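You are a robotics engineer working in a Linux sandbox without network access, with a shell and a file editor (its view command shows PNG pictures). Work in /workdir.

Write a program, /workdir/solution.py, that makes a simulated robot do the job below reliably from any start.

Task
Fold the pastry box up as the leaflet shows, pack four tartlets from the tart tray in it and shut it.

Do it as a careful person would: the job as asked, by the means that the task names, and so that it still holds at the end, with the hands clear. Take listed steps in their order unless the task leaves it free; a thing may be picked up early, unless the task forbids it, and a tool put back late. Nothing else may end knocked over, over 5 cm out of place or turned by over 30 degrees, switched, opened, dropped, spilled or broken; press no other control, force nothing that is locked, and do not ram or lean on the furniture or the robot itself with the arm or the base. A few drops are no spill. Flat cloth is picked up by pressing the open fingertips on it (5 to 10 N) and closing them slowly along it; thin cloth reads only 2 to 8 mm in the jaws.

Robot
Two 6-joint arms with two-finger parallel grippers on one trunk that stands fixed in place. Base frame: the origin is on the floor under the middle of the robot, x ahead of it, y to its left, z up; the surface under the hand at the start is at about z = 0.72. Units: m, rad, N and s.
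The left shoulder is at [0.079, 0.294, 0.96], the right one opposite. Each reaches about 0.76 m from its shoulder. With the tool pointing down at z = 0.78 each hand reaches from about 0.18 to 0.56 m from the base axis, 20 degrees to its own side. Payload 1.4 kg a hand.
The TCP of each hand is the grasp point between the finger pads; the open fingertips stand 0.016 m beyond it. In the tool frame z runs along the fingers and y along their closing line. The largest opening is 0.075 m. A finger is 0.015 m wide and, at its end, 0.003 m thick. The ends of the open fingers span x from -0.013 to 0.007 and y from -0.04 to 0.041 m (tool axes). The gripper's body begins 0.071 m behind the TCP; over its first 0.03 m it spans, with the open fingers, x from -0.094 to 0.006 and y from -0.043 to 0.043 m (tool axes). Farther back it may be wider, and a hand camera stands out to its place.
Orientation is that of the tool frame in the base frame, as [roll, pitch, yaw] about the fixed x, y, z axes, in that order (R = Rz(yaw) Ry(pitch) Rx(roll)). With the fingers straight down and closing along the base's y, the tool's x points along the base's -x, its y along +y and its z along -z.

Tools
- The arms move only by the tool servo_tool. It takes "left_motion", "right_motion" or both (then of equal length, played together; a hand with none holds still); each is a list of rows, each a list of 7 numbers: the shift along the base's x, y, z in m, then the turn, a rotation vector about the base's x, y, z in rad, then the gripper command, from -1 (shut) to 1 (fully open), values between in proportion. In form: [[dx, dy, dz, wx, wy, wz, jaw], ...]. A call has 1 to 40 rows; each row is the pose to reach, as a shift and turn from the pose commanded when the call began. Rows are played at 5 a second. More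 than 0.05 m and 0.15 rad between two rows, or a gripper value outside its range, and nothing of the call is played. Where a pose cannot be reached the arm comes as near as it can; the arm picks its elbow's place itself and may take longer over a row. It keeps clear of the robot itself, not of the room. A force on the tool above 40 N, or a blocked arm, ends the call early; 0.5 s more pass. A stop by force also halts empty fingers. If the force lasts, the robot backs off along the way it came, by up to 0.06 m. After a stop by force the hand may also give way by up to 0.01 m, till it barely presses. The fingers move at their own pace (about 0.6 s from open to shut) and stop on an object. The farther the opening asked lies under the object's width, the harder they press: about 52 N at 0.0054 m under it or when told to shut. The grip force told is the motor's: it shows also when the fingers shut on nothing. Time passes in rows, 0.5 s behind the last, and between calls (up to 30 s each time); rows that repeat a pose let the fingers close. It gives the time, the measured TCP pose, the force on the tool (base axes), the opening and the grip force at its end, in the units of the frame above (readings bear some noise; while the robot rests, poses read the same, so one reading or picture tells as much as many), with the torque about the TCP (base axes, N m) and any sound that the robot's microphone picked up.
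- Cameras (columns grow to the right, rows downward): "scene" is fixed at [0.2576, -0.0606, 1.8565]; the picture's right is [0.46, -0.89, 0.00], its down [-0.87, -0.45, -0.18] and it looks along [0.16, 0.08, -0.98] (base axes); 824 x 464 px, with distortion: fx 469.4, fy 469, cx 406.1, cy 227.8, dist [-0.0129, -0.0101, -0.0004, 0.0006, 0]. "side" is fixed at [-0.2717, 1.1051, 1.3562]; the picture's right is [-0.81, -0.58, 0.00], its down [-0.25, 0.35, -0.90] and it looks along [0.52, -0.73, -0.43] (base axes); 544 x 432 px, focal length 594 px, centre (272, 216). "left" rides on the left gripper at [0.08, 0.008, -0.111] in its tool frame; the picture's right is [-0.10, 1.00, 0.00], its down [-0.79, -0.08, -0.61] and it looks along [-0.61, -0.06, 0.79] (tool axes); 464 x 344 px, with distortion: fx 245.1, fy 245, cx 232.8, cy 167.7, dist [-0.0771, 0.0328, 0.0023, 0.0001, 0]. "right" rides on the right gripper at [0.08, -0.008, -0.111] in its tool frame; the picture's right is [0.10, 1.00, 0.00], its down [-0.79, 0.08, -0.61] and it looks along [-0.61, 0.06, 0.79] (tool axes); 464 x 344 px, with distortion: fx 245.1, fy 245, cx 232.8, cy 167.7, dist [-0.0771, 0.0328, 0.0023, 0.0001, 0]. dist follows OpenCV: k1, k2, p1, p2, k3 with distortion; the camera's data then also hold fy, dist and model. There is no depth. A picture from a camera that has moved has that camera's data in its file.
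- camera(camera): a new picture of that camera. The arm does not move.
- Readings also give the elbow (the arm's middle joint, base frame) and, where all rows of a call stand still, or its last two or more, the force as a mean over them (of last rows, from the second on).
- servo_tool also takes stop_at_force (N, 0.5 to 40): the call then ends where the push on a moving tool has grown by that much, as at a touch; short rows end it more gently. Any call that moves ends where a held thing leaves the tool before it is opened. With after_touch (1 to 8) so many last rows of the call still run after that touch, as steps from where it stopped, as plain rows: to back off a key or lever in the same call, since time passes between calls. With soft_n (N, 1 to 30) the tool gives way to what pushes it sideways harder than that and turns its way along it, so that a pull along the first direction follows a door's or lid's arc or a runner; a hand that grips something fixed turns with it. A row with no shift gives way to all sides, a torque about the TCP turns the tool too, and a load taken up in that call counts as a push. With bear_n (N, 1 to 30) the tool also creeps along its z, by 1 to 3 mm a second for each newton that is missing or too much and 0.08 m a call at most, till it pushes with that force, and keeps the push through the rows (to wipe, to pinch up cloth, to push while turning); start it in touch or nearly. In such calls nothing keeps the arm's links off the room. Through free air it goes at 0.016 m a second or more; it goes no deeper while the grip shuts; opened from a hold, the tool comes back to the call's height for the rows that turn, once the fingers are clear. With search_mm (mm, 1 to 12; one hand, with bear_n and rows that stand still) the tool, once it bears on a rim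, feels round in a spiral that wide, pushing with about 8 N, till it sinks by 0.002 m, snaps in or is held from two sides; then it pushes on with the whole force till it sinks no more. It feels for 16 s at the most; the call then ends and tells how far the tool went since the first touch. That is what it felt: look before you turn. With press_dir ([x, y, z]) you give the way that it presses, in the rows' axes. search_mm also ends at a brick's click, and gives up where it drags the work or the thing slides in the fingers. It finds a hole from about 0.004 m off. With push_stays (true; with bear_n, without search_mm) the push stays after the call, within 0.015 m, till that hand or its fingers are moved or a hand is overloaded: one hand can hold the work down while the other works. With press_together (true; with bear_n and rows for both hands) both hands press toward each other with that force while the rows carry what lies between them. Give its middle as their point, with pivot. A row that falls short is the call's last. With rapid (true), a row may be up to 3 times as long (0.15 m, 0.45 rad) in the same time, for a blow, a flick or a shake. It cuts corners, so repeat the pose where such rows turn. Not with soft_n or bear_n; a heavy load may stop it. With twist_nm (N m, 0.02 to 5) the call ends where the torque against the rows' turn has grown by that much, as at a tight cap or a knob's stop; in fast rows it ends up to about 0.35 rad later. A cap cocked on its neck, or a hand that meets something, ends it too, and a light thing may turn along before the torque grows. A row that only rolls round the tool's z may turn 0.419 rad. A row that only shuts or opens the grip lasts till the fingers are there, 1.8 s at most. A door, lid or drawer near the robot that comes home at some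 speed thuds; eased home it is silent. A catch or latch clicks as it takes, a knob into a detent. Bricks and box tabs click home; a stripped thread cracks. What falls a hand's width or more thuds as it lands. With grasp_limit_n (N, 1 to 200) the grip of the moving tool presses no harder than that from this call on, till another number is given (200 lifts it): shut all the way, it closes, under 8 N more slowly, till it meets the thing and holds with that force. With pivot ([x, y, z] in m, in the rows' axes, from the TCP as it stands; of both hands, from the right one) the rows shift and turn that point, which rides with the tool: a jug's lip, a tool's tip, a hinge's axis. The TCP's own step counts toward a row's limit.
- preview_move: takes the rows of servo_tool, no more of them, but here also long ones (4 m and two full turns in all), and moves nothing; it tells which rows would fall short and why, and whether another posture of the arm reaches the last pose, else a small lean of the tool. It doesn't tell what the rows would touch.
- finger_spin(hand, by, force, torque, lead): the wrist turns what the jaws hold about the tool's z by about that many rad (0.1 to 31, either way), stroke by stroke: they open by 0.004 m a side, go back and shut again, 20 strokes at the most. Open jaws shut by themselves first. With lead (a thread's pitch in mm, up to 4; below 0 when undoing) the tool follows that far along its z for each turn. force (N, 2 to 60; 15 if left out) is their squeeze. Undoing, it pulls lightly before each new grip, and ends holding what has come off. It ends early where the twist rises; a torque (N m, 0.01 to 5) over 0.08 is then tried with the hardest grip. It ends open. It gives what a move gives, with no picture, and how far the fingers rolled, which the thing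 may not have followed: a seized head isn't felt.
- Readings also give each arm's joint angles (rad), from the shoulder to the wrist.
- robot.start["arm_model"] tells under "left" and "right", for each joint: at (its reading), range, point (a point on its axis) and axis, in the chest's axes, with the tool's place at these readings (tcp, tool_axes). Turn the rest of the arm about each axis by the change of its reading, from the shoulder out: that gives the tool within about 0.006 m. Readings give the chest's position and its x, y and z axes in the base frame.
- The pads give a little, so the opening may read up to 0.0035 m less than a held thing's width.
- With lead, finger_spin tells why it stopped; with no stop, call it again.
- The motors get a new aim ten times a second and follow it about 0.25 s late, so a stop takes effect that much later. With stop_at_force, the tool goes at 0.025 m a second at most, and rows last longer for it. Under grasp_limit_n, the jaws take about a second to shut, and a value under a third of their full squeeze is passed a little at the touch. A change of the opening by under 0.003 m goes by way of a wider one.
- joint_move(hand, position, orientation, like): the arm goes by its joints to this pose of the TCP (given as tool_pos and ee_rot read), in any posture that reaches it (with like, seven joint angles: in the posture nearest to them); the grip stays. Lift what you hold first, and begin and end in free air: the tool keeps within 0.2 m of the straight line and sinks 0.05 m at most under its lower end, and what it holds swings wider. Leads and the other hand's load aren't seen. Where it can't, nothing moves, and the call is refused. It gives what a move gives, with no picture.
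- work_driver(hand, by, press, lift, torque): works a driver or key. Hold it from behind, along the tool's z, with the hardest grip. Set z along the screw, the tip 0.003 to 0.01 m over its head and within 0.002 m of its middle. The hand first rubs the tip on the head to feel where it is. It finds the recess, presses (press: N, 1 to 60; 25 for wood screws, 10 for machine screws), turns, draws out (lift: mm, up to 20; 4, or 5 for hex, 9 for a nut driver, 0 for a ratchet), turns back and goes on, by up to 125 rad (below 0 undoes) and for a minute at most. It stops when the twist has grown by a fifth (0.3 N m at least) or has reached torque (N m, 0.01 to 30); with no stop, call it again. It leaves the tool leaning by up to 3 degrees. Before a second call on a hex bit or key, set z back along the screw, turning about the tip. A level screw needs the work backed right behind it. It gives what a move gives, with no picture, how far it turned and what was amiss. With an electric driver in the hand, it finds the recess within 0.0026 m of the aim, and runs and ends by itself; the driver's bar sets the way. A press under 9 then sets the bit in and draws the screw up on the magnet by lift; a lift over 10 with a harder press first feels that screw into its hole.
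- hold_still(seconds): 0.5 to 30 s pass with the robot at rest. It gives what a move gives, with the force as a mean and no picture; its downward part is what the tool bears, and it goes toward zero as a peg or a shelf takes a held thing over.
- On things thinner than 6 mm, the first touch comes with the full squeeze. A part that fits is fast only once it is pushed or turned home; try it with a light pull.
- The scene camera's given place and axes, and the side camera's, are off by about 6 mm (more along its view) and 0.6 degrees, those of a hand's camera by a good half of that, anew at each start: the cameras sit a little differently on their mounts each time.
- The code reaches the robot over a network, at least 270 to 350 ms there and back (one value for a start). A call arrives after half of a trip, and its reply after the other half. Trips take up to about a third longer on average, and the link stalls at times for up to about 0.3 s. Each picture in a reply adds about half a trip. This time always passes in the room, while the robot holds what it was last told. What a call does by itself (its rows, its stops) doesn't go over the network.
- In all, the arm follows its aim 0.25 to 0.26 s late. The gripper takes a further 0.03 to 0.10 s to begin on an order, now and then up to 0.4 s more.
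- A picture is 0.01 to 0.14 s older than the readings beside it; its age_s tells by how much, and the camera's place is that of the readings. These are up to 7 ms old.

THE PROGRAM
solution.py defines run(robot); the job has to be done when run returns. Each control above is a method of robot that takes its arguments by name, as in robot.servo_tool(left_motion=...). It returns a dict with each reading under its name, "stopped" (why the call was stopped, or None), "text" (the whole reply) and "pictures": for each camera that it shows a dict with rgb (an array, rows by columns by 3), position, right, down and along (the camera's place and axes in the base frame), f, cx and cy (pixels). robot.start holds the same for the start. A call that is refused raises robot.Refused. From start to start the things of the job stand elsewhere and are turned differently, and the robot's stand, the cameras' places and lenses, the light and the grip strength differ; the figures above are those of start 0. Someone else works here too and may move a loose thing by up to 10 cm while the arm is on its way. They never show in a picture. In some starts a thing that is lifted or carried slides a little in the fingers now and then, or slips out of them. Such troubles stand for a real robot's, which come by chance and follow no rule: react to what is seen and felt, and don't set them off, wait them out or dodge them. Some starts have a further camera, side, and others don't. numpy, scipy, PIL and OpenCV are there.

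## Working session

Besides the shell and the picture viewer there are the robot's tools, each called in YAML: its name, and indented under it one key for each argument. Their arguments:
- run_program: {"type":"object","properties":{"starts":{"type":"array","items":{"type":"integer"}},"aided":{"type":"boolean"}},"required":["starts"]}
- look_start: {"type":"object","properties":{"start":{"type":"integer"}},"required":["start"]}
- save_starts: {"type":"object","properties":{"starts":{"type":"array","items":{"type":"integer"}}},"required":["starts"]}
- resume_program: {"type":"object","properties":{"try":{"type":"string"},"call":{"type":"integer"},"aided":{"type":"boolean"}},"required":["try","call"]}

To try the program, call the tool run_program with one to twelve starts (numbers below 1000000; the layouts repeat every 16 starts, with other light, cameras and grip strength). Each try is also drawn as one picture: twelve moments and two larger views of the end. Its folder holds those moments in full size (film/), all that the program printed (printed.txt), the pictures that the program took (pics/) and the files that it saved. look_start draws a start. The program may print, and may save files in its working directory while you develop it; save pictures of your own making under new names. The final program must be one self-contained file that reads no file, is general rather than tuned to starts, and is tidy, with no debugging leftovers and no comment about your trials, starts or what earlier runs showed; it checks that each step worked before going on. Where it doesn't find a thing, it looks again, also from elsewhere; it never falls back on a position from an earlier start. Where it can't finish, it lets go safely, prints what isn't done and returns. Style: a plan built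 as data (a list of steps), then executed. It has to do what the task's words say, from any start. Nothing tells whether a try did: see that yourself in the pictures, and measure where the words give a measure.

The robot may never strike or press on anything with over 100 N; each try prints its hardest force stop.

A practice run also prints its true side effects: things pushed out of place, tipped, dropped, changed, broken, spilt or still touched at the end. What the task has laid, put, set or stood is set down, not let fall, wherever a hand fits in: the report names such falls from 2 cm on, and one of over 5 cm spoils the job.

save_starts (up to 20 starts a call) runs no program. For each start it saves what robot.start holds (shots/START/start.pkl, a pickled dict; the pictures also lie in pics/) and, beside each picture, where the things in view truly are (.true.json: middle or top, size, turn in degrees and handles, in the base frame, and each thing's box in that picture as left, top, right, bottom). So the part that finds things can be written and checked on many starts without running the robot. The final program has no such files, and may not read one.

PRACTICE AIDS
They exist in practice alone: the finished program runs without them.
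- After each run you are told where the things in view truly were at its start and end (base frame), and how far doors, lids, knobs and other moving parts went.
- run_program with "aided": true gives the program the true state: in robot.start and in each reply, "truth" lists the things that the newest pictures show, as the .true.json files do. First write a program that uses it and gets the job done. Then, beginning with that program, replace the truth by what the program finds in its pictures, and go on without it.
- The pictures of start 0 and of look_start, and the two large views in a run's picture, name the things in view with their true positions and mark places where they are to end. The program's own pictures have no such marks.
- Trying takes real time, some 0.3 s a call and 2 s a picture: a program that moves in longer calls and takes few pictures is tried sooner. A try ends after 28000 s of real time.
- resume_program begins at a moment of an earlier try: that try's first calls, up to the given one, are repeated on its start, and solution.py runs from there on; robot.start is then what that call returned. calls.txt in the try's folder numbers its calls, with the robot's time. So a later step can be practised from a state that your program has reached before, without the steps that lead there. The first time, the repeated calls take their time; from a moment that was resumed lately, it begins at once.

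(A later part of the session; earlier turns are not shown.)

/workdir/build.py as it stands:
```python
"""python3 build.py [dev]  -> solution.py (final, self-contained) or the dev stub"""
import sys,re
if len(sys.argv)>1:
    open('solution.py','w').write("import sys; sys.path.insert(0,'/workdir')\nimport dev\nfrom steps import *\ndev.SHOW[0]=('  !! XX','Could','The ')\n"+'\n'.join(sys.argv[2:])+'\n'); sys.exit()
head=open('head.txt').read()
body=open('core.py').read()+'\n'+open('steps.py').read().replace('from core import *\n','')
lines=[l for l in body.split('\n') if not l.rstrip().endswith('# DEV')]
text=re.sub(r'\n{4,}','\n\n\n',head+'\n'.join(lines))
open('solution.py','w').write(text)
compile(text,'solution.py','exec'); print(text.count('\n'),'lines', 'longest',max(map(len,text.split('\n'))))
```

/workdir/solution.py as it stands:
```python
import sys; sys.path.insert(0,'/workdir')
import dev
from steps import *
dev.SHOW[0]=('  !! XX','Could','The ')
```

```bash
cd /workdir && wc -l core.py steps.py head.txt build.py && cat steps.py | sed -n 1,420p
```

```text
  687 core.py
 1146 steps.py
    6 head.txt
   10 build.py
 1849 total
from core import *
from dev import dbg, aid, f0, keepview, true_tart, begin, finished  # DEV


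# ------------------------------------------------------------------ the job

KEPT, KEPT_HELD = 0.5, 0.57  # the share of a bend that a crease keeps: at once, and after some seconds
PARKS = {"left": tool([250, 520, 940], 205), "right": tool([250, -520, 940], 155)}
PADS = np.array([-3.0, 0.0, 6.0])
SLOTS = np.array([(x, y) for x in (-33, 33) for y in (-29, 37)])
TRAY = np.array(symmetric([(160, -50), (160, 50)]), float)
LOOKOUTS = {"left": [(380, 200), (420, 0), (380, 400)], "right": [(370, -300), (560, -260), (560, -80), (370, -100)]}
TUCKING = [(20, 2, 42, 0, (2.5, 1)), (20, -5.5, 42, 0, (3, 1)), (16, 2, 17, 0, (3.1, 5)), (14, -4, 18, 6, (8, 0.5)),
           (5.5, -4, 18, 6, (8, 1)), (5.5, 6, 18, 6, (0, 0.5)), (4, 9, 3, 0, (0, 4)), (0, 12, -5, 0, (0, 5))]
SPAN = 33  # the opening at which one finger is behind the front wall and the other well on the inner wall
LOCKED = {"RS": 88, "LS": 88, "RFE": 89, "LFE": 89, "FW": 89, "WT": 82, "IW": 97}
UNLOCKED = [[dict(zip(("FW", "WT", "IW"), angles)) for angles in guesses]
            for guesses in ([(54, 50, 15), (54, 50, 55), (50, 25, 30)], [(50, 20, 15), (50, 5, 0), (25, 55, 0)])]
SHUT_FINGERS = np.r_[finger_points(1, 0), finger_points(-1, 0)]


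def kept(peak):
    """The angle to which a crease springs back after it was held at a peak."""
    return 0.66 * max(0, peak - 17)


def other(hand):
    return HANDS[hand == "left"]


def as_leg(leg):
    return Leg(*leg) if isinstance(leg, tuple) else Leg(leg)


def grip(frames, panel, point, back, flip):
    """The tool pose that holds a panel with its fingertips at a point; back is the way from there to the wrist."""
    T = shift(*point, CARD / 2)
    T[:3, 1], T[:3, 2] = (0, 0, flip), (-cos(back), -sin(back), 0)
    T[:3, 0] = np.cross(T[:3, 1], T[:3, 2])
    return frames[NAMES.index(panel)] @ T @ shift(*-finger(0, 0))


def touch(frames, panel, pose, points, gap=0.0):
    """A tool pose, moved out till some of its points just touch a panel's outer face, and then by a gap."""
    k = NAMES.index(panel)
    out, up = -frames[k, :3, 2], -pose[:3, 2]
    out = unit(out - min(0, out @ up) * up)
    steps = np.arange(-15, 60, 0.5)
    local = apply(inverse(frames[k]), apply(pose, points) + steps[:, None, None] * out)
    within = ((beyond(OUTLINES[k], local) < 0) & (local[..., 2] > 0)).any(1)
    return shift(*(steps[within].max(initial=-15) + gap) * out) @ pose


class Job(Cell):
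    """The steps of the job."""

    holder = None  # the hand that holds the box down
    tray = None  # the tray's pose
    target = None  # the place where the box is meant to be
    outward = 0.0  # how much farther out the blank has to lie while it is flat, to stay on the bench
    relocated = False  # whether the box was searched for anew before this try
    curled = False  # whether the wall top is bent enough for the inner wall to be tipped over
    packed = loose = ()  # the tartlets in the box, and where the others lie in the room

    def move(self, speed=150, **paths):
        """A stop makes both arms go slack, so a hand that holds the box down presses again after one."""
        done = super().move(speed, **paths)
        if not done and self.holder and self.holder not in paths:
            super().move(80, **{self.holder: [self.goal[self.holder]]})
        return done

    def frames(self, **angles):
        return panel_frames([angles.get(name, self.belief[name]) for name in CREASES])

    def holder_gap(self, hand, pose):
        """How far a hand at a pose in the room is from the other one, if that is holding the box."""
        if self.holder != other(hand):
            return np.inf
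        return arm_gap(hull(hand, pose), hull(self.holder, self.belief.true(self.holder, self.reading(self.holder))))

    def slack(self, hand, path, least=-np.inf):
        """The least margin along a path: to the ends of the arm's range, the trunk, the bench, the tray and the other hand."""
        margins = []
        for leg in map(as_leg, path):
            pose, aim = self.belief.box() @ leg.pose, self.command(hand, leg)
            balls = hull(hand, pose)[:-10]
            above = balls[:, 2] - TABLE - 6
            if self.tray is not None:
                above = np.minimum(above, np.maximum(above - 22, beyond(TRAY, apply(inverse(self.tray), balls))))
            margins += [margin(hand, self.belief.read(hand, pose)), margin(hand, aim), trunk_gap(hull(hand, aim)) / 2,
                        (above - RADII[:-10]).min() / 2, self.holder_gap(hand, pose) / 2 - 5]
            if min(margins) < least:
                break
        return min(margins)

    def choose(self, path, options, enough=6, gap=None, place=None):
        """The first option (a hand and more arguments of path) that is well in reach, else the best one.

        With a place, the path begins where the box is, and is run after the box was carried there.
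        """
        most, best, now = -np.inf, None, self.belief
        then = copy.deepcopy(now)
        if place is not None:
            then.expect("box", place, 1)
        for option in options:
            self.belief = then
            slack = self.slack(option[0], path(*option[1:]), most)
            if gap and slack > most:
                slack = min(slack, gap(*option) / 2)
            self.belief = now
            if place is not None and slack > most:
                slack = min(slack, self.slack(option[0], path(*option[1:])[:1]))
            if slack > most:
                most, best = slack, option
            if most >= enough:
                break
        print("choose", *(x if isinstance(x, str) else round(float(x)) for x in best), f"slack {most:.0f}")  # DEV
        if most < -15:
            raise Failed("the box is out of reach")
        return best

    def travel(self, hand, pose, jaw=None, over=80.0, alone=True):
        """Go to a pose through the air, by the joints, with the fingertips above a height on the way."""
        box, over = self.belief.box(), max(over, self.height() + 15)
        if alone and not self.holder:
            self.park(other(hand))

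        def raised(T):
            return shift(z=max(0, over - apply(T, [finger(side, self.jaw[hand]) for side in (1, -1)])[:, 2].min())) @ T

        def in_range(T):
            return np.clip(joints(hand, self.belief.read(hand, box @ T))[0], JOINT_LOW + [4, 4, 25, 4, 4, 4], JOINT_HIGH - 4)

        def posed(q):
            return inverse(box) @ self.belief.true(hand, links(hand, q)[-1])

        def clear(q):
            q = in_range(raised(posed(q)))
            for _ in range(20):
                if self.holder_gap(hand, box @ posed(q)) < 20:
                    q[0] += 2 if hand == "left" else -2
            return posed(q)
        for _ in range(3):
            q0, q1 = (in_range(raised(T)) for T in (self.pose(hand), pose))
            way = [clear(q0 + part * (q1 - q0)) for part in np.linspace(0, 1, 2 + int(abs(q1 - q0).max() / 20))]
            self.trim[hand] *= 0
            done = self.move(220, **{hand: [*way[:-1], (way[-1], jaw), pose]}, grasp_limit_n=200)
            if not done and np.linalg.norm((self.pose(hand) - pose)[:2, 3]) < 30:
                self.move(**{hand: [(pose, jaw), pose]})
            if np.linalg.norm(self.lag(hand)[:3]) < 20 and np.linalg.norm(self.lag(hand)[3:]) < 8:
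                return
            dbg(self, f"short {f0(self.lag(hand))} q {f0(joints(hand, self.reading(hand))[0])} want {f0(q1)}", hand)  # DEV
            self.aim[hand] = self.reading(hand)
        raise Failed(f"the {hand} hand did not get to its place")

    def park(self, hand):
        if np.linalg.norm((self.reading(hand) - PARKS[hand])[:3, 3]) > 35:
            self.travel(hand, self.in_box(PARKS[hand]), 75, alone=False)

    def in_box(self, pose):
        return inverse(self.belief.box()) @ pose

    def inspect(self, hand, *guesses):
        """Look at the box from where a hand is. Each guess gives angles that creases may now have, the likeliest first."""
        self.belief.loosen("box", [2, 2, 1] if self.holder else [10, 10, 3])
        view, before, fits = self.view(hand), self.belief["box"][:2], []
        aid(self, view, guesses)  # DEV
        for wide in (False, True):
            for k, guess in enumerate(guesses or [{}]):
                belief = copy.deepcopy(self.belief)
                for name, angle in guess.items():
                    belief.expect(name, angle, 15)
                fits.append((belief.see_box(view, wide) - 0.03 * (k > 0), belief))
            share, belief = max(fits, key=lambda fit: fit[0])
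            if share > 0.7:
                break
        self.belief = belief if share >= 0.5 else fits[0][1]
        share += self.mock  # DEV
        dbg(self, f"see {share:.2f}", view=view, names=guesses[0] if guesses else ())  # DEV
        doubtful = share < 0.5 or np.linalg.norm(self.belief["box"][:2] - before) > 45
        if not self.holder and (share < 0.25 or doubtful and not self.relocated):
            raise Failed("the box is not where it was")

    def locate(self):
        """Search for the box: with the scene camera, or else with a hand's camera from above the bench."""
        self.let_go()
        for hand in HANDS:
            self.park(hand)
        for camera, at in [("scene", None), *(("left", at) for at in LOOKOUTS["left"])]:
            if at:
                self.hover(camera, self.in_box(standing(*at, 0))[:2, 3], 200)
            view = self.view(camera)
            share, belief = self.belief.find_box(view)
            if self.mock: return  # DEV
            if share >= 0.5:
                self.belief = belief
                dbg(self, f"found {share:.2f} {camera} {f0(belief['box'])}", view=view)  # DEV
                return
            dbg(self, f"not found {share:.2f} {camera} {f0(belief['box'])}", view=view)  # DEV
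        raise Failed("the box is not to be seen")

    def find_things(self):
        """Find the blank, and the tray by the row of tartlets on it."""
        self.locate()
        self.outward = np.clip(self.belief["box"][0] - 385, 0, 30)
        self.count_tartlets()
        if not self.loose:
            raise Failed("no tartlet is to be seen")
        along = np.linalg.svd(self.loose - np.mean(self.loose, 0))[2][0]
        self.tray = standing(*np.mean(self.loose, 0), np.degrees(np.arctan2(along[1], along[0])))

    def calibrate(self, hand):
        """Look at the flat blank from several sides, to learn how an arm and its camera are off."""
        self.locate()
        side, before, mounted, shares = 1 if hand == "left" else -1, copy.deepcopy(self.belief), False, []
        for k, (offset, turned) in enumerate([((0, 0, 150), 0), ((0, 60, 100), -55), ((0, -40, 90), 50), ((-20, 40, 50), -10)]):
            at = self.belief.box()[:3, :3].T @ (np.array(offset) * [1, side, 1])

            def path(lean, nearer):
                bearing = self.bearing(hand, at)
                return [self.leaning(hand, at + nearer * np.array([cos(bearing), sin(bearing), 0]), bearing + side * turned, lean)]
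            _, *how = self.choose(path, [(hand, lean, nearer) for nearer in (0, 40, -40, 80) for lean in (0, 10, 20, 30)])
            self.travel(hand, path(*how)[0], 75, over=50)
            view = self.view(hand)
            mounted = mounted or self.belief.see_fingers(view, self.opening(hand))
            shares.append(self.belief.see_box(view, wide=k < 2))
            dbg(self, f"cal {shares[-1]:.2f} {mounted}", hand, view=view)  # DEV
        self.park(hand)
        share, after = before.find_box(self.view("scene"))
        dbg(self, f"after {share:.2f} {f0(after['box'] - before['box'])}")  # DEV
        if self.mock: return  # DEV
        if np.median(shares) < 0.6 or (share >= 0.7 and np.linalg.norm((after.box() - before.box())[:2, 3]) > 10):
            self.belief = before
            raise Failed("the blank did not lie still")

    def off_tray(self, place, room=8, way=(0, 1, 0)):
        """A place for the box, shifted one way till the box leaves some room to the tray."""
        place = np.array(place) + [self.outward * (self.belief["LS"] < 30), 0, 0]
        rim = on_panels(self.frames(), RIM_PANEL, RIM_POINT)
        for far in range(0, 120, 4):
            if beyond(TRAY, apply(inverse(self.tray) @ standing(*place + far * np.array(way)), rim)).min() > room:
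                break
        return place + far * np.array(way)

    def slide(self, place):
        """Drag the box to a place; it keeps its turn. Returns whether it got there."""
        self.target = place
        for _ in range(4):
            if np.hypot(*(self.belief["box"] - place)[:2]) >= 25:
                self.drag(place)
        return np.hypot(*(self.belief["box"] - place)[:2]) < 25

    def place_blank(self, place):
        """Slide the blank to a place; one whose lid points the wrong way needs more room."""
        yaw = self.belief["box"][2]
        if not self.slide(self.off_tray((place[0], place[1] + 60 * (cos(yaw) < 0), yaw))):
            raise Failed("the blank does not slide")

    def drag(self, place):
        """Slide the box toward a place with two fingertips pressed on its bottom."""
        def way():
            return self.in_box(standing(*place))[:3, 3]

        def path(hand, lean):
            start = self.leaning(hand, [0, 15, 2], 180 - self.belief["box"][2], lean)
            press, along = np.array([0, 0, -7]), way() / max(30, np.linalg.norm(way()))
            return [shift(z=12) @ start, start, (start, None, press)] + [
                (shift(*part * way()) @ start, None, press + 3 * along) for part in (0.1, 0.5, 1)]
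        hand, *how = self.choose(path, [(hand, hand, lean) for hand in HANDS for lean in (0, 10, 20, 30)])
        self.travel(hand, shift(z=50) @ path(*how)[0], 70)
        self.inspect(hand)
        self.move(60, **{hand: path(*how)})
        dbg(self, "dragged", hand)  # DEV
        moved = self.belief.box()[:2, :2] @ (self.pose(hand) - path(*how)[1])[:2, 3]
        self.move(100, **{hand: [self.pose(hand), shift(z=70) @ self.pose(hand)]})
        self.belief.expect("box", self.belief["box"] + [*0.9 * moved, 0], [15, 15, 8])
        self.inspect(hand)

    def carry(self, hand, place):
        """Take the box, which a hand is clamping, to a place on the table."""
        self.target = place
        self.belief.expect("box", place, [6, 6, 4])
        self.move(90, **{hand: [self.goal[hand]] * 2})

    def clearance(self, hand, pose, frames, names=NAMES):
        """How far the forearm and the hand's body are from the card."""
        box = self.belief.box()
        return (card_gap(box @ frames, hull(hand, box @ pose)[:-10], names) - RADII[:-10]).min()

    def bearing(self, hand, at):
        """The direction from a point of the box to a hand's shoulder."""
        way = apply(inverse(self.belief.box()), shoulder(hand))[:2] - np.array(at[:2])
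        return np.degrees(np.arctan2(way[1], way[0]))

    def leaning(self, hand, at, heading, lean, aside=0.0):
        """A tool pose whose top leans toward its own shoulder, or by an angle aside of it."""
        way = self.bearing(hand, at) + aside
        return shift(*at) @ turn(-lean * sin(way), lean * cos(way)) @ tool([0, 0, 0], heading)

    def hinge(self, name, along=0.0):
        """A frame under a crease, on its parent: x points out over the flat flap, and y along the crease."""
        parent, point, axis, _ = PANELS[name]
        at = np.array(point) + along * np.abs(axis)
        return self.frames()[NAMES.index(parent)] @ shift(*at) @ turn(z=np.degrees(np.arctan2(axis[0], -axis[1])))

    def hover(self, hand, at, height):
        """Bring a hand's camera over a point."""
        def path(lean):
            return [self.leaning(hand, [*at, height], self.bearing(hand, at), lean) @ shift(z=-max(0, lean - 20) * 3)]
        _, lean = self.choose(path, [(hand, lean) for lean in (0, 10, 20, 30, 40, -10, -20)],
                              gap=lambda _, lean: self.clearance(hand, path(lean)[0], self.frames()) - 10)
        self.travel(hand, path(lean)[0], 75, over=height - 30)

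    def survey(self, hand, at, *guesses):
        """Look at the box from above a point of it."""
        rim = on_panels(self.frames(), RIM_PANEL, RIM_POINT)
        self.hover(hand, at, max(85, rim[abs(rim[:, 1] - at[1]) < 55, 2].max() + 35))
        self.inspect(hand, *guesses)

    def pinch_up(self, ear, speed=60, squeeze=16, top=48):
        """Raise a flat ear a little: one finger pins its crease, the other takes its end, and the hand rolls in."""
        length = np.ptp(np.array(PANELS[ear][3])[:, 1])

        def leg(x, z, lean, jaw, press, heading, pitch):
            inner = finger(-1 if heading == 90 else 1, jaw, -1.5)
            pose = shift(x, 0, z) @ turn(y=-lean) @ tool([0, 0, 0], heading, 0, pitch, inner)
            return Leg(self.hinge(ear, 104 * np.sign(PANELS[ear][3][0][0])) @ pose, jaw, (0, 0, -press), inner)
        hand, *how = self.choose(
            lambda *how: [leg(0, 55, -3, 62, 0, *how), leg(0, 0, -3, 62, 20, *how), leg(2, 0, 48, 44, 12, *how)],
            [(hand, heading, pitch) for pitch in (0, 10, -10, 20, -20) for hand in HANDS for heading in (90, 270)])
        jaw = length + 10
        self.travel(hand, leg(-2, 55, -3, jaw, 0, *how).pose, jaw, over=50)
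        self.inspect(hand)
        self.move(**{hand: [leg(-2, 12, -3, jaw, 0, *how)]})
        self.settle(hand)
        self.move(45, **{hand: [leg(-2, 3, -3, jaw, 0, *how), leg(-2, -1, -3, jaw, 20, *how)]})
        self.move(40, **{hand: [leg(0, -1, -3, length, 20, *how)._replace(jaw=0)] * 5}, grasp_limit_n=squeeze)
        dbg(self, "closed", hand)  # DEV
        self.move(speed, **{hand: [leg(-2, -1, lean, length, np.interp(lean, [25, 45], [20, 12]), *how)._replace(jaw=0) for lean in np.linspace(-3, top, 4)[1:]]})
        dbg(self, "rolled", hand)  # DEV
        self.move(200, **{hand: [leg(-3, 3, top, self.opening(hand) + 6, 0, *how), leg(-8, 8, top, 70, 0, *how)]}, grasp_limit_n=200)
        self.move(120, **{hand: [leg(-30, 35, 38, 75, 0, *how), leg(-30, 60, 0, 75, 0, *how)]})
        self.inspect(hand, {ear: 23}, {ear: 0})

    def by_ear(self, ear, angle, flip, skew, bent=58):
        """The tool pose that holds an ear, bent up, while its side stands at an angle."""
        s, e = np.sign(PANELS[ear][3][1])
        frames = self.frames(**{ear: bent, PANELS[ear][0]: angle})
        return grip(frames, ear, (s * 100, e * 106), e * (90 - s * skew), flip) @ shift(-3, 0, 4)

    def clamp_ear(self, hand, ear, pose):
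        e = np.sign(PANELS[ear][1][1])
        self.travel(hand, shift(0, e * 26, 35) @ pose, 40, over=45)
        self.inspect(hand)
        self.settle(hand)
        self.move(60, **{hand: [shift(0, e * 27, -2) @ pose, (shift(0, e * 6, -3) @ pose, 14), (pose, 0), pose]})
        dbg(self, "clamped", hand)  # DEV

    def release(self, hand):
        pose = self.goal[hand].pose
        self.move(100, **{hand: [(pose, 20), pose, pose @ shift(z=-45)]})

    def turn_round(self, ear, place):
        """Turn a blank that lies the wrong way round by about a quarter turn, its lid passing on the robot's side."""
        off = self.belief["box"][2] - place[2]

        def places(turned, aside):
            return np.linspace(self.belief["box"], (place[0] + 10, place[1] + aside, place[2] + off - np.clip(off, -turned, turned)), 5)

        def held(bent, *how):
            return self.by_ear(ear, self.belief[PANELS[ear][0]], *how, bent)

        def path(turned, aside, *how):
            near = held(np.clip(self.belief[ear] + 34, 58, 82), *how)
            return [shift(0, 26, 35) @ near, near, *(self.in_box(standing(*at)) @ held(82, *how) for at in places(turned, aside))]
        hand, turned, aside, *how = self.choose(path, [
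            (hand, turned, aside, flip, skew) for turned in (100, 85, 65) for aside in (0, -40) for skew in (0, 15, -15)
            for hand in HANDS for flip in (1, -1)])
        self.clamp_ear(hand, ear, path(turned, aside, *how)[1])
        if self.holds(hand):
            self.move(60, **{hand: [held(82, *how)]})
            for at in places(turned, aside)[1:]:
                self.carry(hand, at)
            dbg(self, "carried", hand)  # DEV
        self.release(hand)
        self.survey(hand, (0, 0), {ear: 40})

    def lever_up(self, side, ear, place, then):
        """Hold a side by its half-raised ear, take the blank to a place, and turn the side up against the table."""
        s, e = np.sign(PANELS[ear][3][1])

        def stroke(start, sweep, *how):
            return [self.by_ear(ear, angle, *how) for angle in np.linspace(start, start + sweep, 6)]

        def options(start, hands, flips):
            return [(hand, start, sweep, flip, start + skew) for sweep in (74, 66, 58, 50, 42, 34) if start + sweep < 108
                    for skew in (15, 5, 25, 10, 20, 0, -10, -20) for hand in hands for flip in flips]
        hand, angle, sweep, flip, skew = self.choose(stroke, options(self.belief[side], HANDS, (1, -1)), 2, place=place)
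        self.clamp_ear(hand, ear, self.by_ear(ear, angle, flip, skew))
        if self.holds(hand):
            self.carry(hand, place)
        for strokes in range(1, 5):
            if not self.holds(hand):
                break
            self.move(90, **{hand: stroke(angle, sweep, flip, skew)[1:]})
            self.wait(2)
            dbg(self, "turned", hand)  # DEV
            angle = 0.53 * (angle + sweep)
            back = self.by_ear(ear, angle, flip, skew)
            self.move(100, **{hand: [back]})
            if angle > 46 or strokes == 4:
                if self.holds(hand):
                    self.carry(hand, then)
                break
            _, _, sweep, _, skew = self.choose(stroke, options(angle, [hand], [flip]), 2)
            again = self.by_ear(ear, angle, flip, skew)
            self.move(100, **{hand: [(back, 9), back, again, again, (again, 0), again]})
            dbg(self, "again", hand)  # DEV
        self.release(hand)
        self.survey(hand, (s * 70, e * 50), {side: angle, ear: 30})
```

```bash
cd /workdir && sed -n 420,800p steps.py
```

```text
        self.survey(hand, (s * 70, e * 50), {side: angle, ear: 30})

    def raise_side(self, side, ear, place, then):
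        place, then = self.off_tray(place, 18), self.off_tray(then, 18)
        for _ in range(6):
            if self.belief[ear] < 17:
                self.pinch_up(ear)
            elif abs(self.belief["box"][2] - place[2]) > 50:
                self.turn_round(ear, place)
            elif self.belief[side] < 40:
                self.lever_up(side, ear, place, then)

    def holds(self, hand):
        """Whether a hand that was told to shut has card between its fingers."""
        return self.opening(hand) > 0.8

    def check_hold(self, hand):
        """Back out if the card is not between the fingers."""
        if not self.holds(hand):
            pose, self.holder = self.pose(hand), None if self.holder == hand else self.holder
            self.move(80, **{hand: [pose @ shift(z=-50)]})
            raise Failed("the card is not in the fingers")

    def bend(self, name, peaks, firsts, depth, seconds, place=None):
        """Clamp a raised flap at some depth from its crease, turn it to a peak and hold it there to take a set."""
        _, point, axis, _ = PANELS[name]
        place = place and self.off_tray(place)
        out, start = np.degrees(np.arctan2(axis[0], -axis[1])), self.belief[name]

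        def held(angle, flip, pitch, along):
            at = point + depth * np.array([cos(out), sin(out)]) + along * np.array(axis)
            return grip(self.frames(**{name: angle}), name, at, out + pitch, flip) @ shift(-2)

        def path(peak, first, *how):
            near = held(first, *how)
            wide = near @ shift(y=-how[0] * 18 * sin(first - start))
            return [(wide @ shift(z=-45), 46), (wide, 46), (near, 0), near] + [
                held(angle, *how) for angle in np.linspace(first, peak, 5)[1:]]
        hand, peak, *how = self.choose(path, [
            (hand, peak, max(start, first), flip, pitch, along) for peak in peaks for first in firsts
            for pitch in (0, 15, -15, 30, -30, 45, -45) for along in (0, -40, 40) for hand in HANDS for flip in (1, -1)], 2)
        self.travel(hand, path(peak, *how)[0][0], 46, over=50)
        self.inspect(hand)
        legs = path(peak, *how)
        self.move(60, **{hand: legs[:4]})
        dbg(self, "clamped", hand)  # DEV
        self.check_hold(hand)
        self.move(80, **{hand: legs[4:]})
        self.wait(seconds)
        dbg(self, "turned", hand)  # DEV
        self.check_hold(hand)
        rest = held(kept(peak), *how[1:])
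        self.move(100, **{hand: [held((peak + kept(peak)) / 2, *how[1:]), rest]})
        if place is not None:
            self.carry(hand, place)
        self.move(100, **{hand: [(rest, 30), rest, rest @ shift(z=-70 + depth)]})
        for ear in (ear for ear in CREASES if PANELS[ear][0] == name):
            self.belief.expect(ear, 0, 6)
        self.inspect(hand, {name: kept(peak)})

    def hold(self, hand, at, force=14):
        """Pin the bottom of the box with shut fingers."""
        if self.holder == hand:
            return
        self.let_go()

        def path(heading, lean, aside):
            pose = self.leaning(hand, [*at, CARD][:3], heading, lean, aside)
            return [Leg(shift(z=60) @ pose, 0), shift(z=3) @ pose, Leg(pose, 0, (0, 0, -force))]
        own = (90 if hand == "left" else 270) - self.belief["box"][2]
        aside = (own - self.bearing(hand, at) + 180) % 360 - 180
        _, *how = self.choose(path, [(hand, own + (90 if hand == "left" else -90), lean, part * aside)
                                     for lean in (30, 38, 45) for part in (1, 0.5, 0)])
        self.travel(hand, path(*how)[0].pose, 0)
        self.inspect(hand)
        self.move(80, **{hand: path(*how)[1:]})
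        self.holder = hand
        dbg(self, "pinned", hand)  # DEV

    def hold_front(self, place, hand="right"):
        """Clamp the locked front wall, take the box to a place, and hold it down there."""
        def path(x, pitch, flip):
            pose = shift(y=3.5) @ grip(self.frames(), "FW", (x, -110), pitch - 90, flip) @ shift(-2)
            return [(shift(z=55) @ pose, 30), (pose, 30), (pose, 0), pose, Leg(about(pose[:3, 3], x=-3) @ pose, 0, (0, 0, -6))]
        if self.holder == hand:
            pressing = self.goal[hand]
            if np.allclose(place, self.target, atol=5):
                return
        else:
            self.let_go()
            _, *how = self.choose(path, [(hand, x, pitch, flip) for pitch in (0, -15, -30) for x in (0, -25) for flip in (1, -1)],
                                  place=place)
            self.travel(hand, *path(*how)[0], over=70)
            self.inspect(hand)
            self.settle(hand)
            *legs, pressing = path(*how)
            self.move(60, **{hand: legs[1:]}, grasp_limit_n=25)
            dbg(self, "clamped", hand)  # DEV
            self.check_hold(hand)
            self.move(60, **{hand: [pressing]})
            self.holder = hand
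        self.park(other(hand))
        self.move(60, **{hand: [pressing.pose]})
        self.carry(hand, place)
        self.settle(hand)
        self.move(60, **{hand: [pressing]})
        dbg(self, "holding", hand)  # DEV
        self.check_hold(hand)

    def let_go(self):
        """The hand that holds the box down, if there is one, lets go of it."""
        hand, self.holder = self.holder, None
        if hand:
            pose, jaw = self.goal[hand].pose, max(self.jaw[hand], 40 * self.holds(hand))
            self.move(80, **{hand: [pose, (pose, jaw), pose, shift(z=70) @ pose]})

    def sweep(self, hand, name, place, options, peak, force, seconds, gap):
        """Push a flap round its crease with a finger, and hold it there so that it takes a set.

        place(angle, gap, *option) is the leg that brings the finger to the flap, or near it, at that angle.
        """
        def path(*how):
            def pressing(angle):
                push = force * max(angle - start + 20, KEPT * angle) / 70
                return place(angle, 0, *how)._replace(push=push * self.frames(**{name: angle})[NAMES.index(name)][:3, 2])

            def above(leg):
                return leg._replace(pose=shift(z=55 - apply(leg.pose, leg.point)[2]) @ leg.pose)
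            start = self.belief[name]
            first, last = place(start - 8, 11, *how), place(KEPT_HELD * peak, 10, *how)
            back = [place(angle, 0, *how) for angle in np.linspace(peak, KEPT_HELD * peak, 4)[1:]]
            return [above(first), first, *map(pressing, np.linspace(start, peak, 2 + int((peak - start) / 15)))], [
                *back, last, above(last)]
        _, *how = self.choose(lambda *how: path(*how)[0], [(hand, *option) for option in options], 5, lambda _, *how: gap(path(*how)[0]))
        self.travel(hand, *path(*how)[0][0][:2], over=55)
        self.inspect(hand)
        there, back = path(*how)
        self.move(90, **{hand: there[:2]})
        self.move(50, **{hand: there[2:]})
        dbg(self, "swept", hand)  # DEV
        self.settle(hand, within=2)
        self.wait(seconds)
        dbg(self, "held", hand)  # DEV
        self.move(120, **{hand: back})
        self.inspect(hand, {name: KEPT_HELD * peak}, {name: self.belief[name]})

    def fold_ear(self, hand, ear, goal):
        s, e = np.sign(PANELS[ear][3][1])

        def place(angle, gap, heading, lean):
            frames = self.frames(**{ear: angle})
            at = apply(frames[NAMES.index(ear)], (s * 98, e * 117, 0))
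            return Leg(touch(frames, ear, self.leaning(hand, [*at[:2], 16], heading + s * e * (angle - 70) / 2, lean), SHUT_FINGERS, gap), 0)

        def gap(legs):
            return min(card_gap(self.frames(), apply(leg.pose, SHUT_FINGERS), [PANELS[ear][0]]).min() for leg in legs[2:]) - 6
        toward = np.degrees(np.arctan2(-e * cos(70), s * sin(70)))
        options = [(toward + turned, lean) for lean in (0, 10, 20, 30) for turned in (0, 25, -25, 50, -50, 75, -75, 100, -100)]
        self.hold(other(hand), (0, -45 if e > 0 else 40))
        self.sweep(hand, ear, place, options, goal / KEPT_HELD, 1.3, 4, gap)

    def tip_over(self, wall, place):
        """Clamp a side and tip the box over the crease of its front or back wall, so that the table bends the wall."""
        self.let_go()
        e, place = np.sign(PANELS[wall][1][1]), self.off_tray(place)

        def tipped(angle):
            return about((0, e * 86.5, CARD / 2), x=-e * angle)

        def path(peak, side, flip, pitch, y):
            s = np.sign(PANELS[side][1][0])
            near = grip(self.frames(), side, (s * 93, y), 90 - s * (90 + pitch), flip) @ shift(-2)
            crease = apply(inverse(near), (s * 60, e * 86.5, 0))
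            return [(shift(z=45) @ near, 30), (near, 30), (near, 0), near] + [
                Leg(shift(y=-e * min(angle, 32) / 4) @ tipped(angle) @ near, 0, (0, 0, -4), crease) for angle in np.linspace(0, peak, 6)]

        def gap(hand, peak, *how):
            return min(self.clearance(hand, leg.pose, tipped(angle) @ self.frames(**{wall: angle}))
                       for leg, angle in zip(path(peak, *how)[5:], np.linspace(0, peak, 6)[1:]))
        hand, *how = self.choose(path, [(hand, peak, side, flip, -e * pitch, -e * y) for peak in (80, 72, 64, 56) for y in (0, 50)
                                        for pitch in (30, 15, 0) for side in ("LS", "RS") for hand in HANDS for flip in (1, -1)], 2, gap, place)
        self.travel(hand, path(*how)[0][0], 30, over=50)
        self.inspect(hand)
        legs = path(*how)
        self.move(60, **{hand: legs[:4]})
        dbg(self, "clamped", hand)  # DEV
        self.check_hold(hand)
        self.carry(hand, place)
        self.check_hold(hand)
        self.move(80, **{hand: legs[4:]})
        self.wait(5)
        dbg(self, "tipped", hand)  # DEV
        self.check_hold(hand)
        self.move(80, **{hand: legs[:2:-1]})
        dbg(self, "back", hand)  # DEV
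        self.move(100, **{hand: [legs[1], legs[1], legs[0]]})
        self.inspect(hand, {wall: 29}, {wall: 0, "WT" if wall == "FW" else "LID": 20})

    def curl_front(self, place):
        """Clamp the inner wall and the wall top together, and bend them up from the front wall, which bears on the table."""
        self.let_go()
        shy = 2.5

        def at(x, pitch):
            return x, PANELS["WT"][1][1] - shy - 3 * abs(sin(pitch))

        def held(angle, wall, x, pitch, flip):
            return grip(self.frames(FW=wall, WT=angle - wall - 2, IW=2), "IW", at(x, pitch), pitch - 90, flip) @ shift(-2)

        def turning(peak, ahead):
            wall = self.belief["FW"]
            first = wall + self.belief["WT"] + ahead
            return [(angle, np.interp(angle, [wall + 15, max(75, first + 30)], [wall, 0])) for angle in np.linspace(first, peak, 7)]

        def path(peak, ahead, *how):
            near = held(*turning(peak, ahead)[0], *how)
            flap = grip(self.frames(), "IW", at(*how[:2]), -90, 1)
            wide = shift(*apply(flap, finger(0, 0)) - apply(near, finger(0, 0))) @ near
            return [(wide @ shift(z=-60), 30), (wide, 30), (wide, 0), near] + [
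                Leg(held(angle, wall, *how), 0, (0, 0, -np.interp(angle, [45, 90], [0, 7]))) for angle, wall in turning(peak, ahead)[1:]]

        def gap(hand, peak, ahead, *how):
            pose, walls = held(peak, 0, *how), ["RS", "LS", "RFE", "LFE"]
            return min(card_gap(self.frames(), apply(pose, SHUT_FINGERS), walls).min(), self.clearance(hand, pose, self.frames(), walls))
        hand, peak, ahead, *how = self.choose(path, [
            (hand, peak, ahead, x, pitch, flip) for peak in (125, 118, 110) for ahead in (0, 10, 20)
            for pitch, x in ((0, -10), (0, 10), (-15, 0), (15, 0), (-30, 12), (30, -12), (-40, 20), (40, -20))
            for hand in HANDS for flip in (1, -1)], 2, gap)
        self.travel(hand, path(peak, ahead, *how)[0][0], 30, over=70)
        for _ in range(3):
            self.inspect(hand)
            legs = path(peak, ahead, *how)
            self.move(60, **{hand: legs[:2]})
            self.settle(hand, within=0.8)
            dbg(self, "around", hand)  # DEV
            self.move(60, **{hand: legs[2:4]})
            dbg(self, "clamped", hand)  # DEV
            self.check_hold(hand)
            self.move(80, **{hand: legs[4:7]})
            dbg(self, "half", hand)  # DEV
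            if apply(self.pose(hand), finger(0, 0))[2] < 22:
                break
            if self.mock: break  # DEV
            self.move(80, **{hand: [*legs[5:2:-1], legs[1], legs[1], legs[0]]})
            self.belief.loosen("FW", 8)
            shy += 2.5
        else:
            raise Failed("the wall top does not bend")
        self.move(80, **{hand: legs[7:]})
        dbg(self, "turned", hand)  # DEV
        self.wait(6)
        dbg(self, "held", hand)  # DEV
        self.check_hold(hand)
        rest = held(kept(peak) + 25, 25, *how)
        self.move(80, **{hand: [held(peak - 15, 5, *how), rest]})
        dbg(self, "back", hand)  # DEV
        curled = {"FW": 18, "WT": kept(peak) - 6, "IW": 5}
        for name, angle in curled.items():
            self.belief.expect(name, angle, 10)
        place = self.off_tray(place)
        if np.hypot(*(self.belief["box"] - place)[:2]) > 20:
            self.carry(hand, place)
        self.move(100, **{hand: [(rest, 24), rest, rest @ shift(z=-60)]})
        self.curled = True
        self.inspect(hand, curled)

    def roll_front(self, place):
        if not self.clicks:
            if not self.curled:
                self.curl_front(place)
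            self.hold("left", (0, 35), 26)
            self.lock_front("right")
        if not self.clicks:
            raise Failed("the tabs did not click")
        for name, angle in LOCKED.items():
            self.belief.expect(name, angle, 1.5)

    def lock_front(self, hand):
        """Raise the front wall with one finger, tip its curled end over the ears with the other, and squeeze it home."""
        def leg(y, z, lean, jaw, push, heading, pitch):
            tip = finger(-1 if heading == 180 else 1, jaw, -1.5)
            return Leg(shift(0, y, z) @ turn(x=lean) @ tool([0, 0, 0], heading, 0, pitch, tip), jaw, (0, *push), tip)

        def behind(angle):
            wall = self.frames(FW=angle)[NAMES.index("FW")]
            at = apply(wall, (0, -124.5, 0)) + (0, 5.4, -5.9) if angle < 48 else apply(wall, (0, -116.5, 0))
            return at[1], max(4, at[2])

        def stages(*how):
            start = self.belief["FW"]
            y, z = behind(start)
            rising = [leg(*behind(a), 42, 62, min(3.5, (a - start) / 12) * np.array([sin(a), cos(a)]), *how)
                      for a in np.linspace(start, 83, 8)]
            return [[leg(y - 62, z + 60, 42, 62, (0, 0), *how)], [leg(y - 9, z, 42, 62, (0, 0), *how)],
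                    rising[:4], rising[4:5], rising[5:6], rising[6:],
                    [leg(-90, 29, 62, 62, (3, 0), *how)], [leg(-89.5, 29, 62, SPAN, (3, 0), *how)] * 3]
        _, *how = self.choose(lambda *how: sum(stages(*how), [leg(-90, 26, 0, SPAN, (0, -10), *how)]), [
            (hand, heading, pitch) for heading in (180, 0) for pitch in (0, 10, -10, 20, -20, 30, -30)], 4)
        self.travel(hand, stages(*how)[0][0].pose, 62, over=75)
        self.inspect(hand)
        self.clicks += self.mock  # DEV
        _, near, *rising, over, closing = stages(*how)
        self.follow(hand, near, 7)
        for legs in rising:
            self.follow(hand, legs, 16)
        self.trim[hand] *= 0
        self.follow(hand, over, 10)
        self.follow(hand, closing, 10)
        self.curled = self.opening(hand) < SPAN + 4
        if self.curled and self.tip_inner_wall(hand, lambda *row: leg(*row, *how)):
            self.squeeze_home(hand, lambda *row: leg(*row, *how))
        eased = self.goal[hand].pose
        self.move(80, **{hand: [eased, (eased, 50), leg(-100, 80, 10, 50, (0, 0), *how)]}, grasp_limit_n=200)
        self.inspect(hand, *[LOCKED] if self.clicks else UNLOCKED[not self.curled])

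    def fingertip(self, hand):
        return apply(self.pose(hand), self.goal[hand].point)

    def follow(self, hand, legs, limit):
        self.move(50, **{hand: legs})
        self.settle(hand, within=2, limit=limit)
        dbg(self, f"aim {f0(apply(legs[-1].pose, legs[-1].point)[1:])} has {f0(self.fingertip(hand))}", hand)  # DEV

    def tip_inner_wall(self, hand, leg):
        """Roll the inner finger down on the inner wall and press it into the box. Returns whether it went down.

        Ears that stand high are dragged in under it; pressing sets them lower, and easing off lets them spring back.
        The front wall must not lean in meanwhile, as that levers the ears in too.
        """
        for y, presses in (-89, (8, 11)), (-89, (8, 11, 14)), (-91, (8, 12, 16)), (-87.5, (8, 12, 16)), (-90, (8, 12, 16, 19, 22)):
            self.follow(hand, [leg(y, 29, 38, SPAN, (3, 0))], 12)
            self.move(50, **{hand: [leg(y, 29, 22, SPAN, (1, -3)), leg(y, 29, 5, SPAN, (-1, -6))]})
            dbg(self, f"rolled has {f0(self.fingertip(hand))}", hand)  # DEV
            self.trim[hand][:2] = 0
            for press in presses:
                for _ in range(3):
                    height = self.fingertip(hand)[2]
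                    if height < 15:
                        return True
                    jaw = np.interp(height, [18, 23, 27, 31], [16, 22, 28, SPAN])
                    self.move(50, **{hand: [leg(y, min(25, height - 4), 0, jaw, (-0.5, -press))] * 3})
                    dbg(self, f"press {press} has {f0(self.fingertip(hand))}", hand)  # DEV
                    if self.fingertip(hand)[2] > min(26, height - 1):
                        break
            if self.fingertip(hand)[2] < 21:
                return True
        return False

    def squeeze_home(self, hand, leg):
        """Squeeze the doubled wall, and slide down it with eased fingers, till its tabs click into the bottom."""
        self.trim[hand] *= 0
        for k, (squeeze, press) in enumerate([(12, 16), (12, 16), (16, 21), (8, 12), (20, 24), (14, 20)]):
            self.move(40, **{hand: [leg(-88.5, 22 if k else 8, 0, 10, (0, 0))._replace(jaw=0)] * 7}, grasp_limit_n=squeeze if k else 40)
            dbg(self, "squeezed", hand)  # DEV
            self.curled = self.opening(hand) > 5
            if k and self.curled and not self.clicks:
                self.move(40, **{hand: [leg(-88.5, 12, 0, 10, (0, -press))._replace(jaw=0)] * 5})
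                dbg(self, "slid", hand)  # DEV
            if self.clicks or not self.curled:
                return
            self.move(60, **{hand: [leg(-88.5, z, 0, 10, (0, 0))._replace(jaw=17) for z in (8, 8, 26)]})

    def turn_flap(self, name, panel, grips, peaks, aheads=(0,), lifts=((0, 0),), hand="left"):
        """Clamp a panel that stands free, and turn it round a crease to a peak; the lid is lifted or lowered to suit."""
        def shape(angle, lift):
            return self.frames(**{"BW": self.belief["BW"] + lift, name: angle})

        def held(angle, lift, x, y, back, flip):
            return grip(shape(angle, lift), panel, (x, y), back, flip) @ shift(-2)

        def path(peak, ahead, first, last, *how):
            start = self.belief[name]
            near = held(start + ahead, first, *how)
            wide = shift(*apply(held(start, 0, *how), finger(0, 0)) - apply(near, finger(0, 0))) @ near
            return [(wide @ shift(z=-45), 36), (wide, 36), (wide, 0), wide, near] + [
                held(*turned, *how) for turned in np.linspace((start + ahead, first), (peak, last), 7)[1:]]

        def gap(_, peak, ahead, first, last, *how):
            return 9 if card_gap(shape(peak, last), apply(held(peak, last, *how), SHUT_FINGERS), ["LID"]).min() > -1 else -9
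        _, peak, ahead, first, last, *how = self.choose(path, [
            (hand, peak, ahead, *lift, *how) for peak in peaks for ahead in aheads for lift in lifts for how in grips], 3, gap)
```

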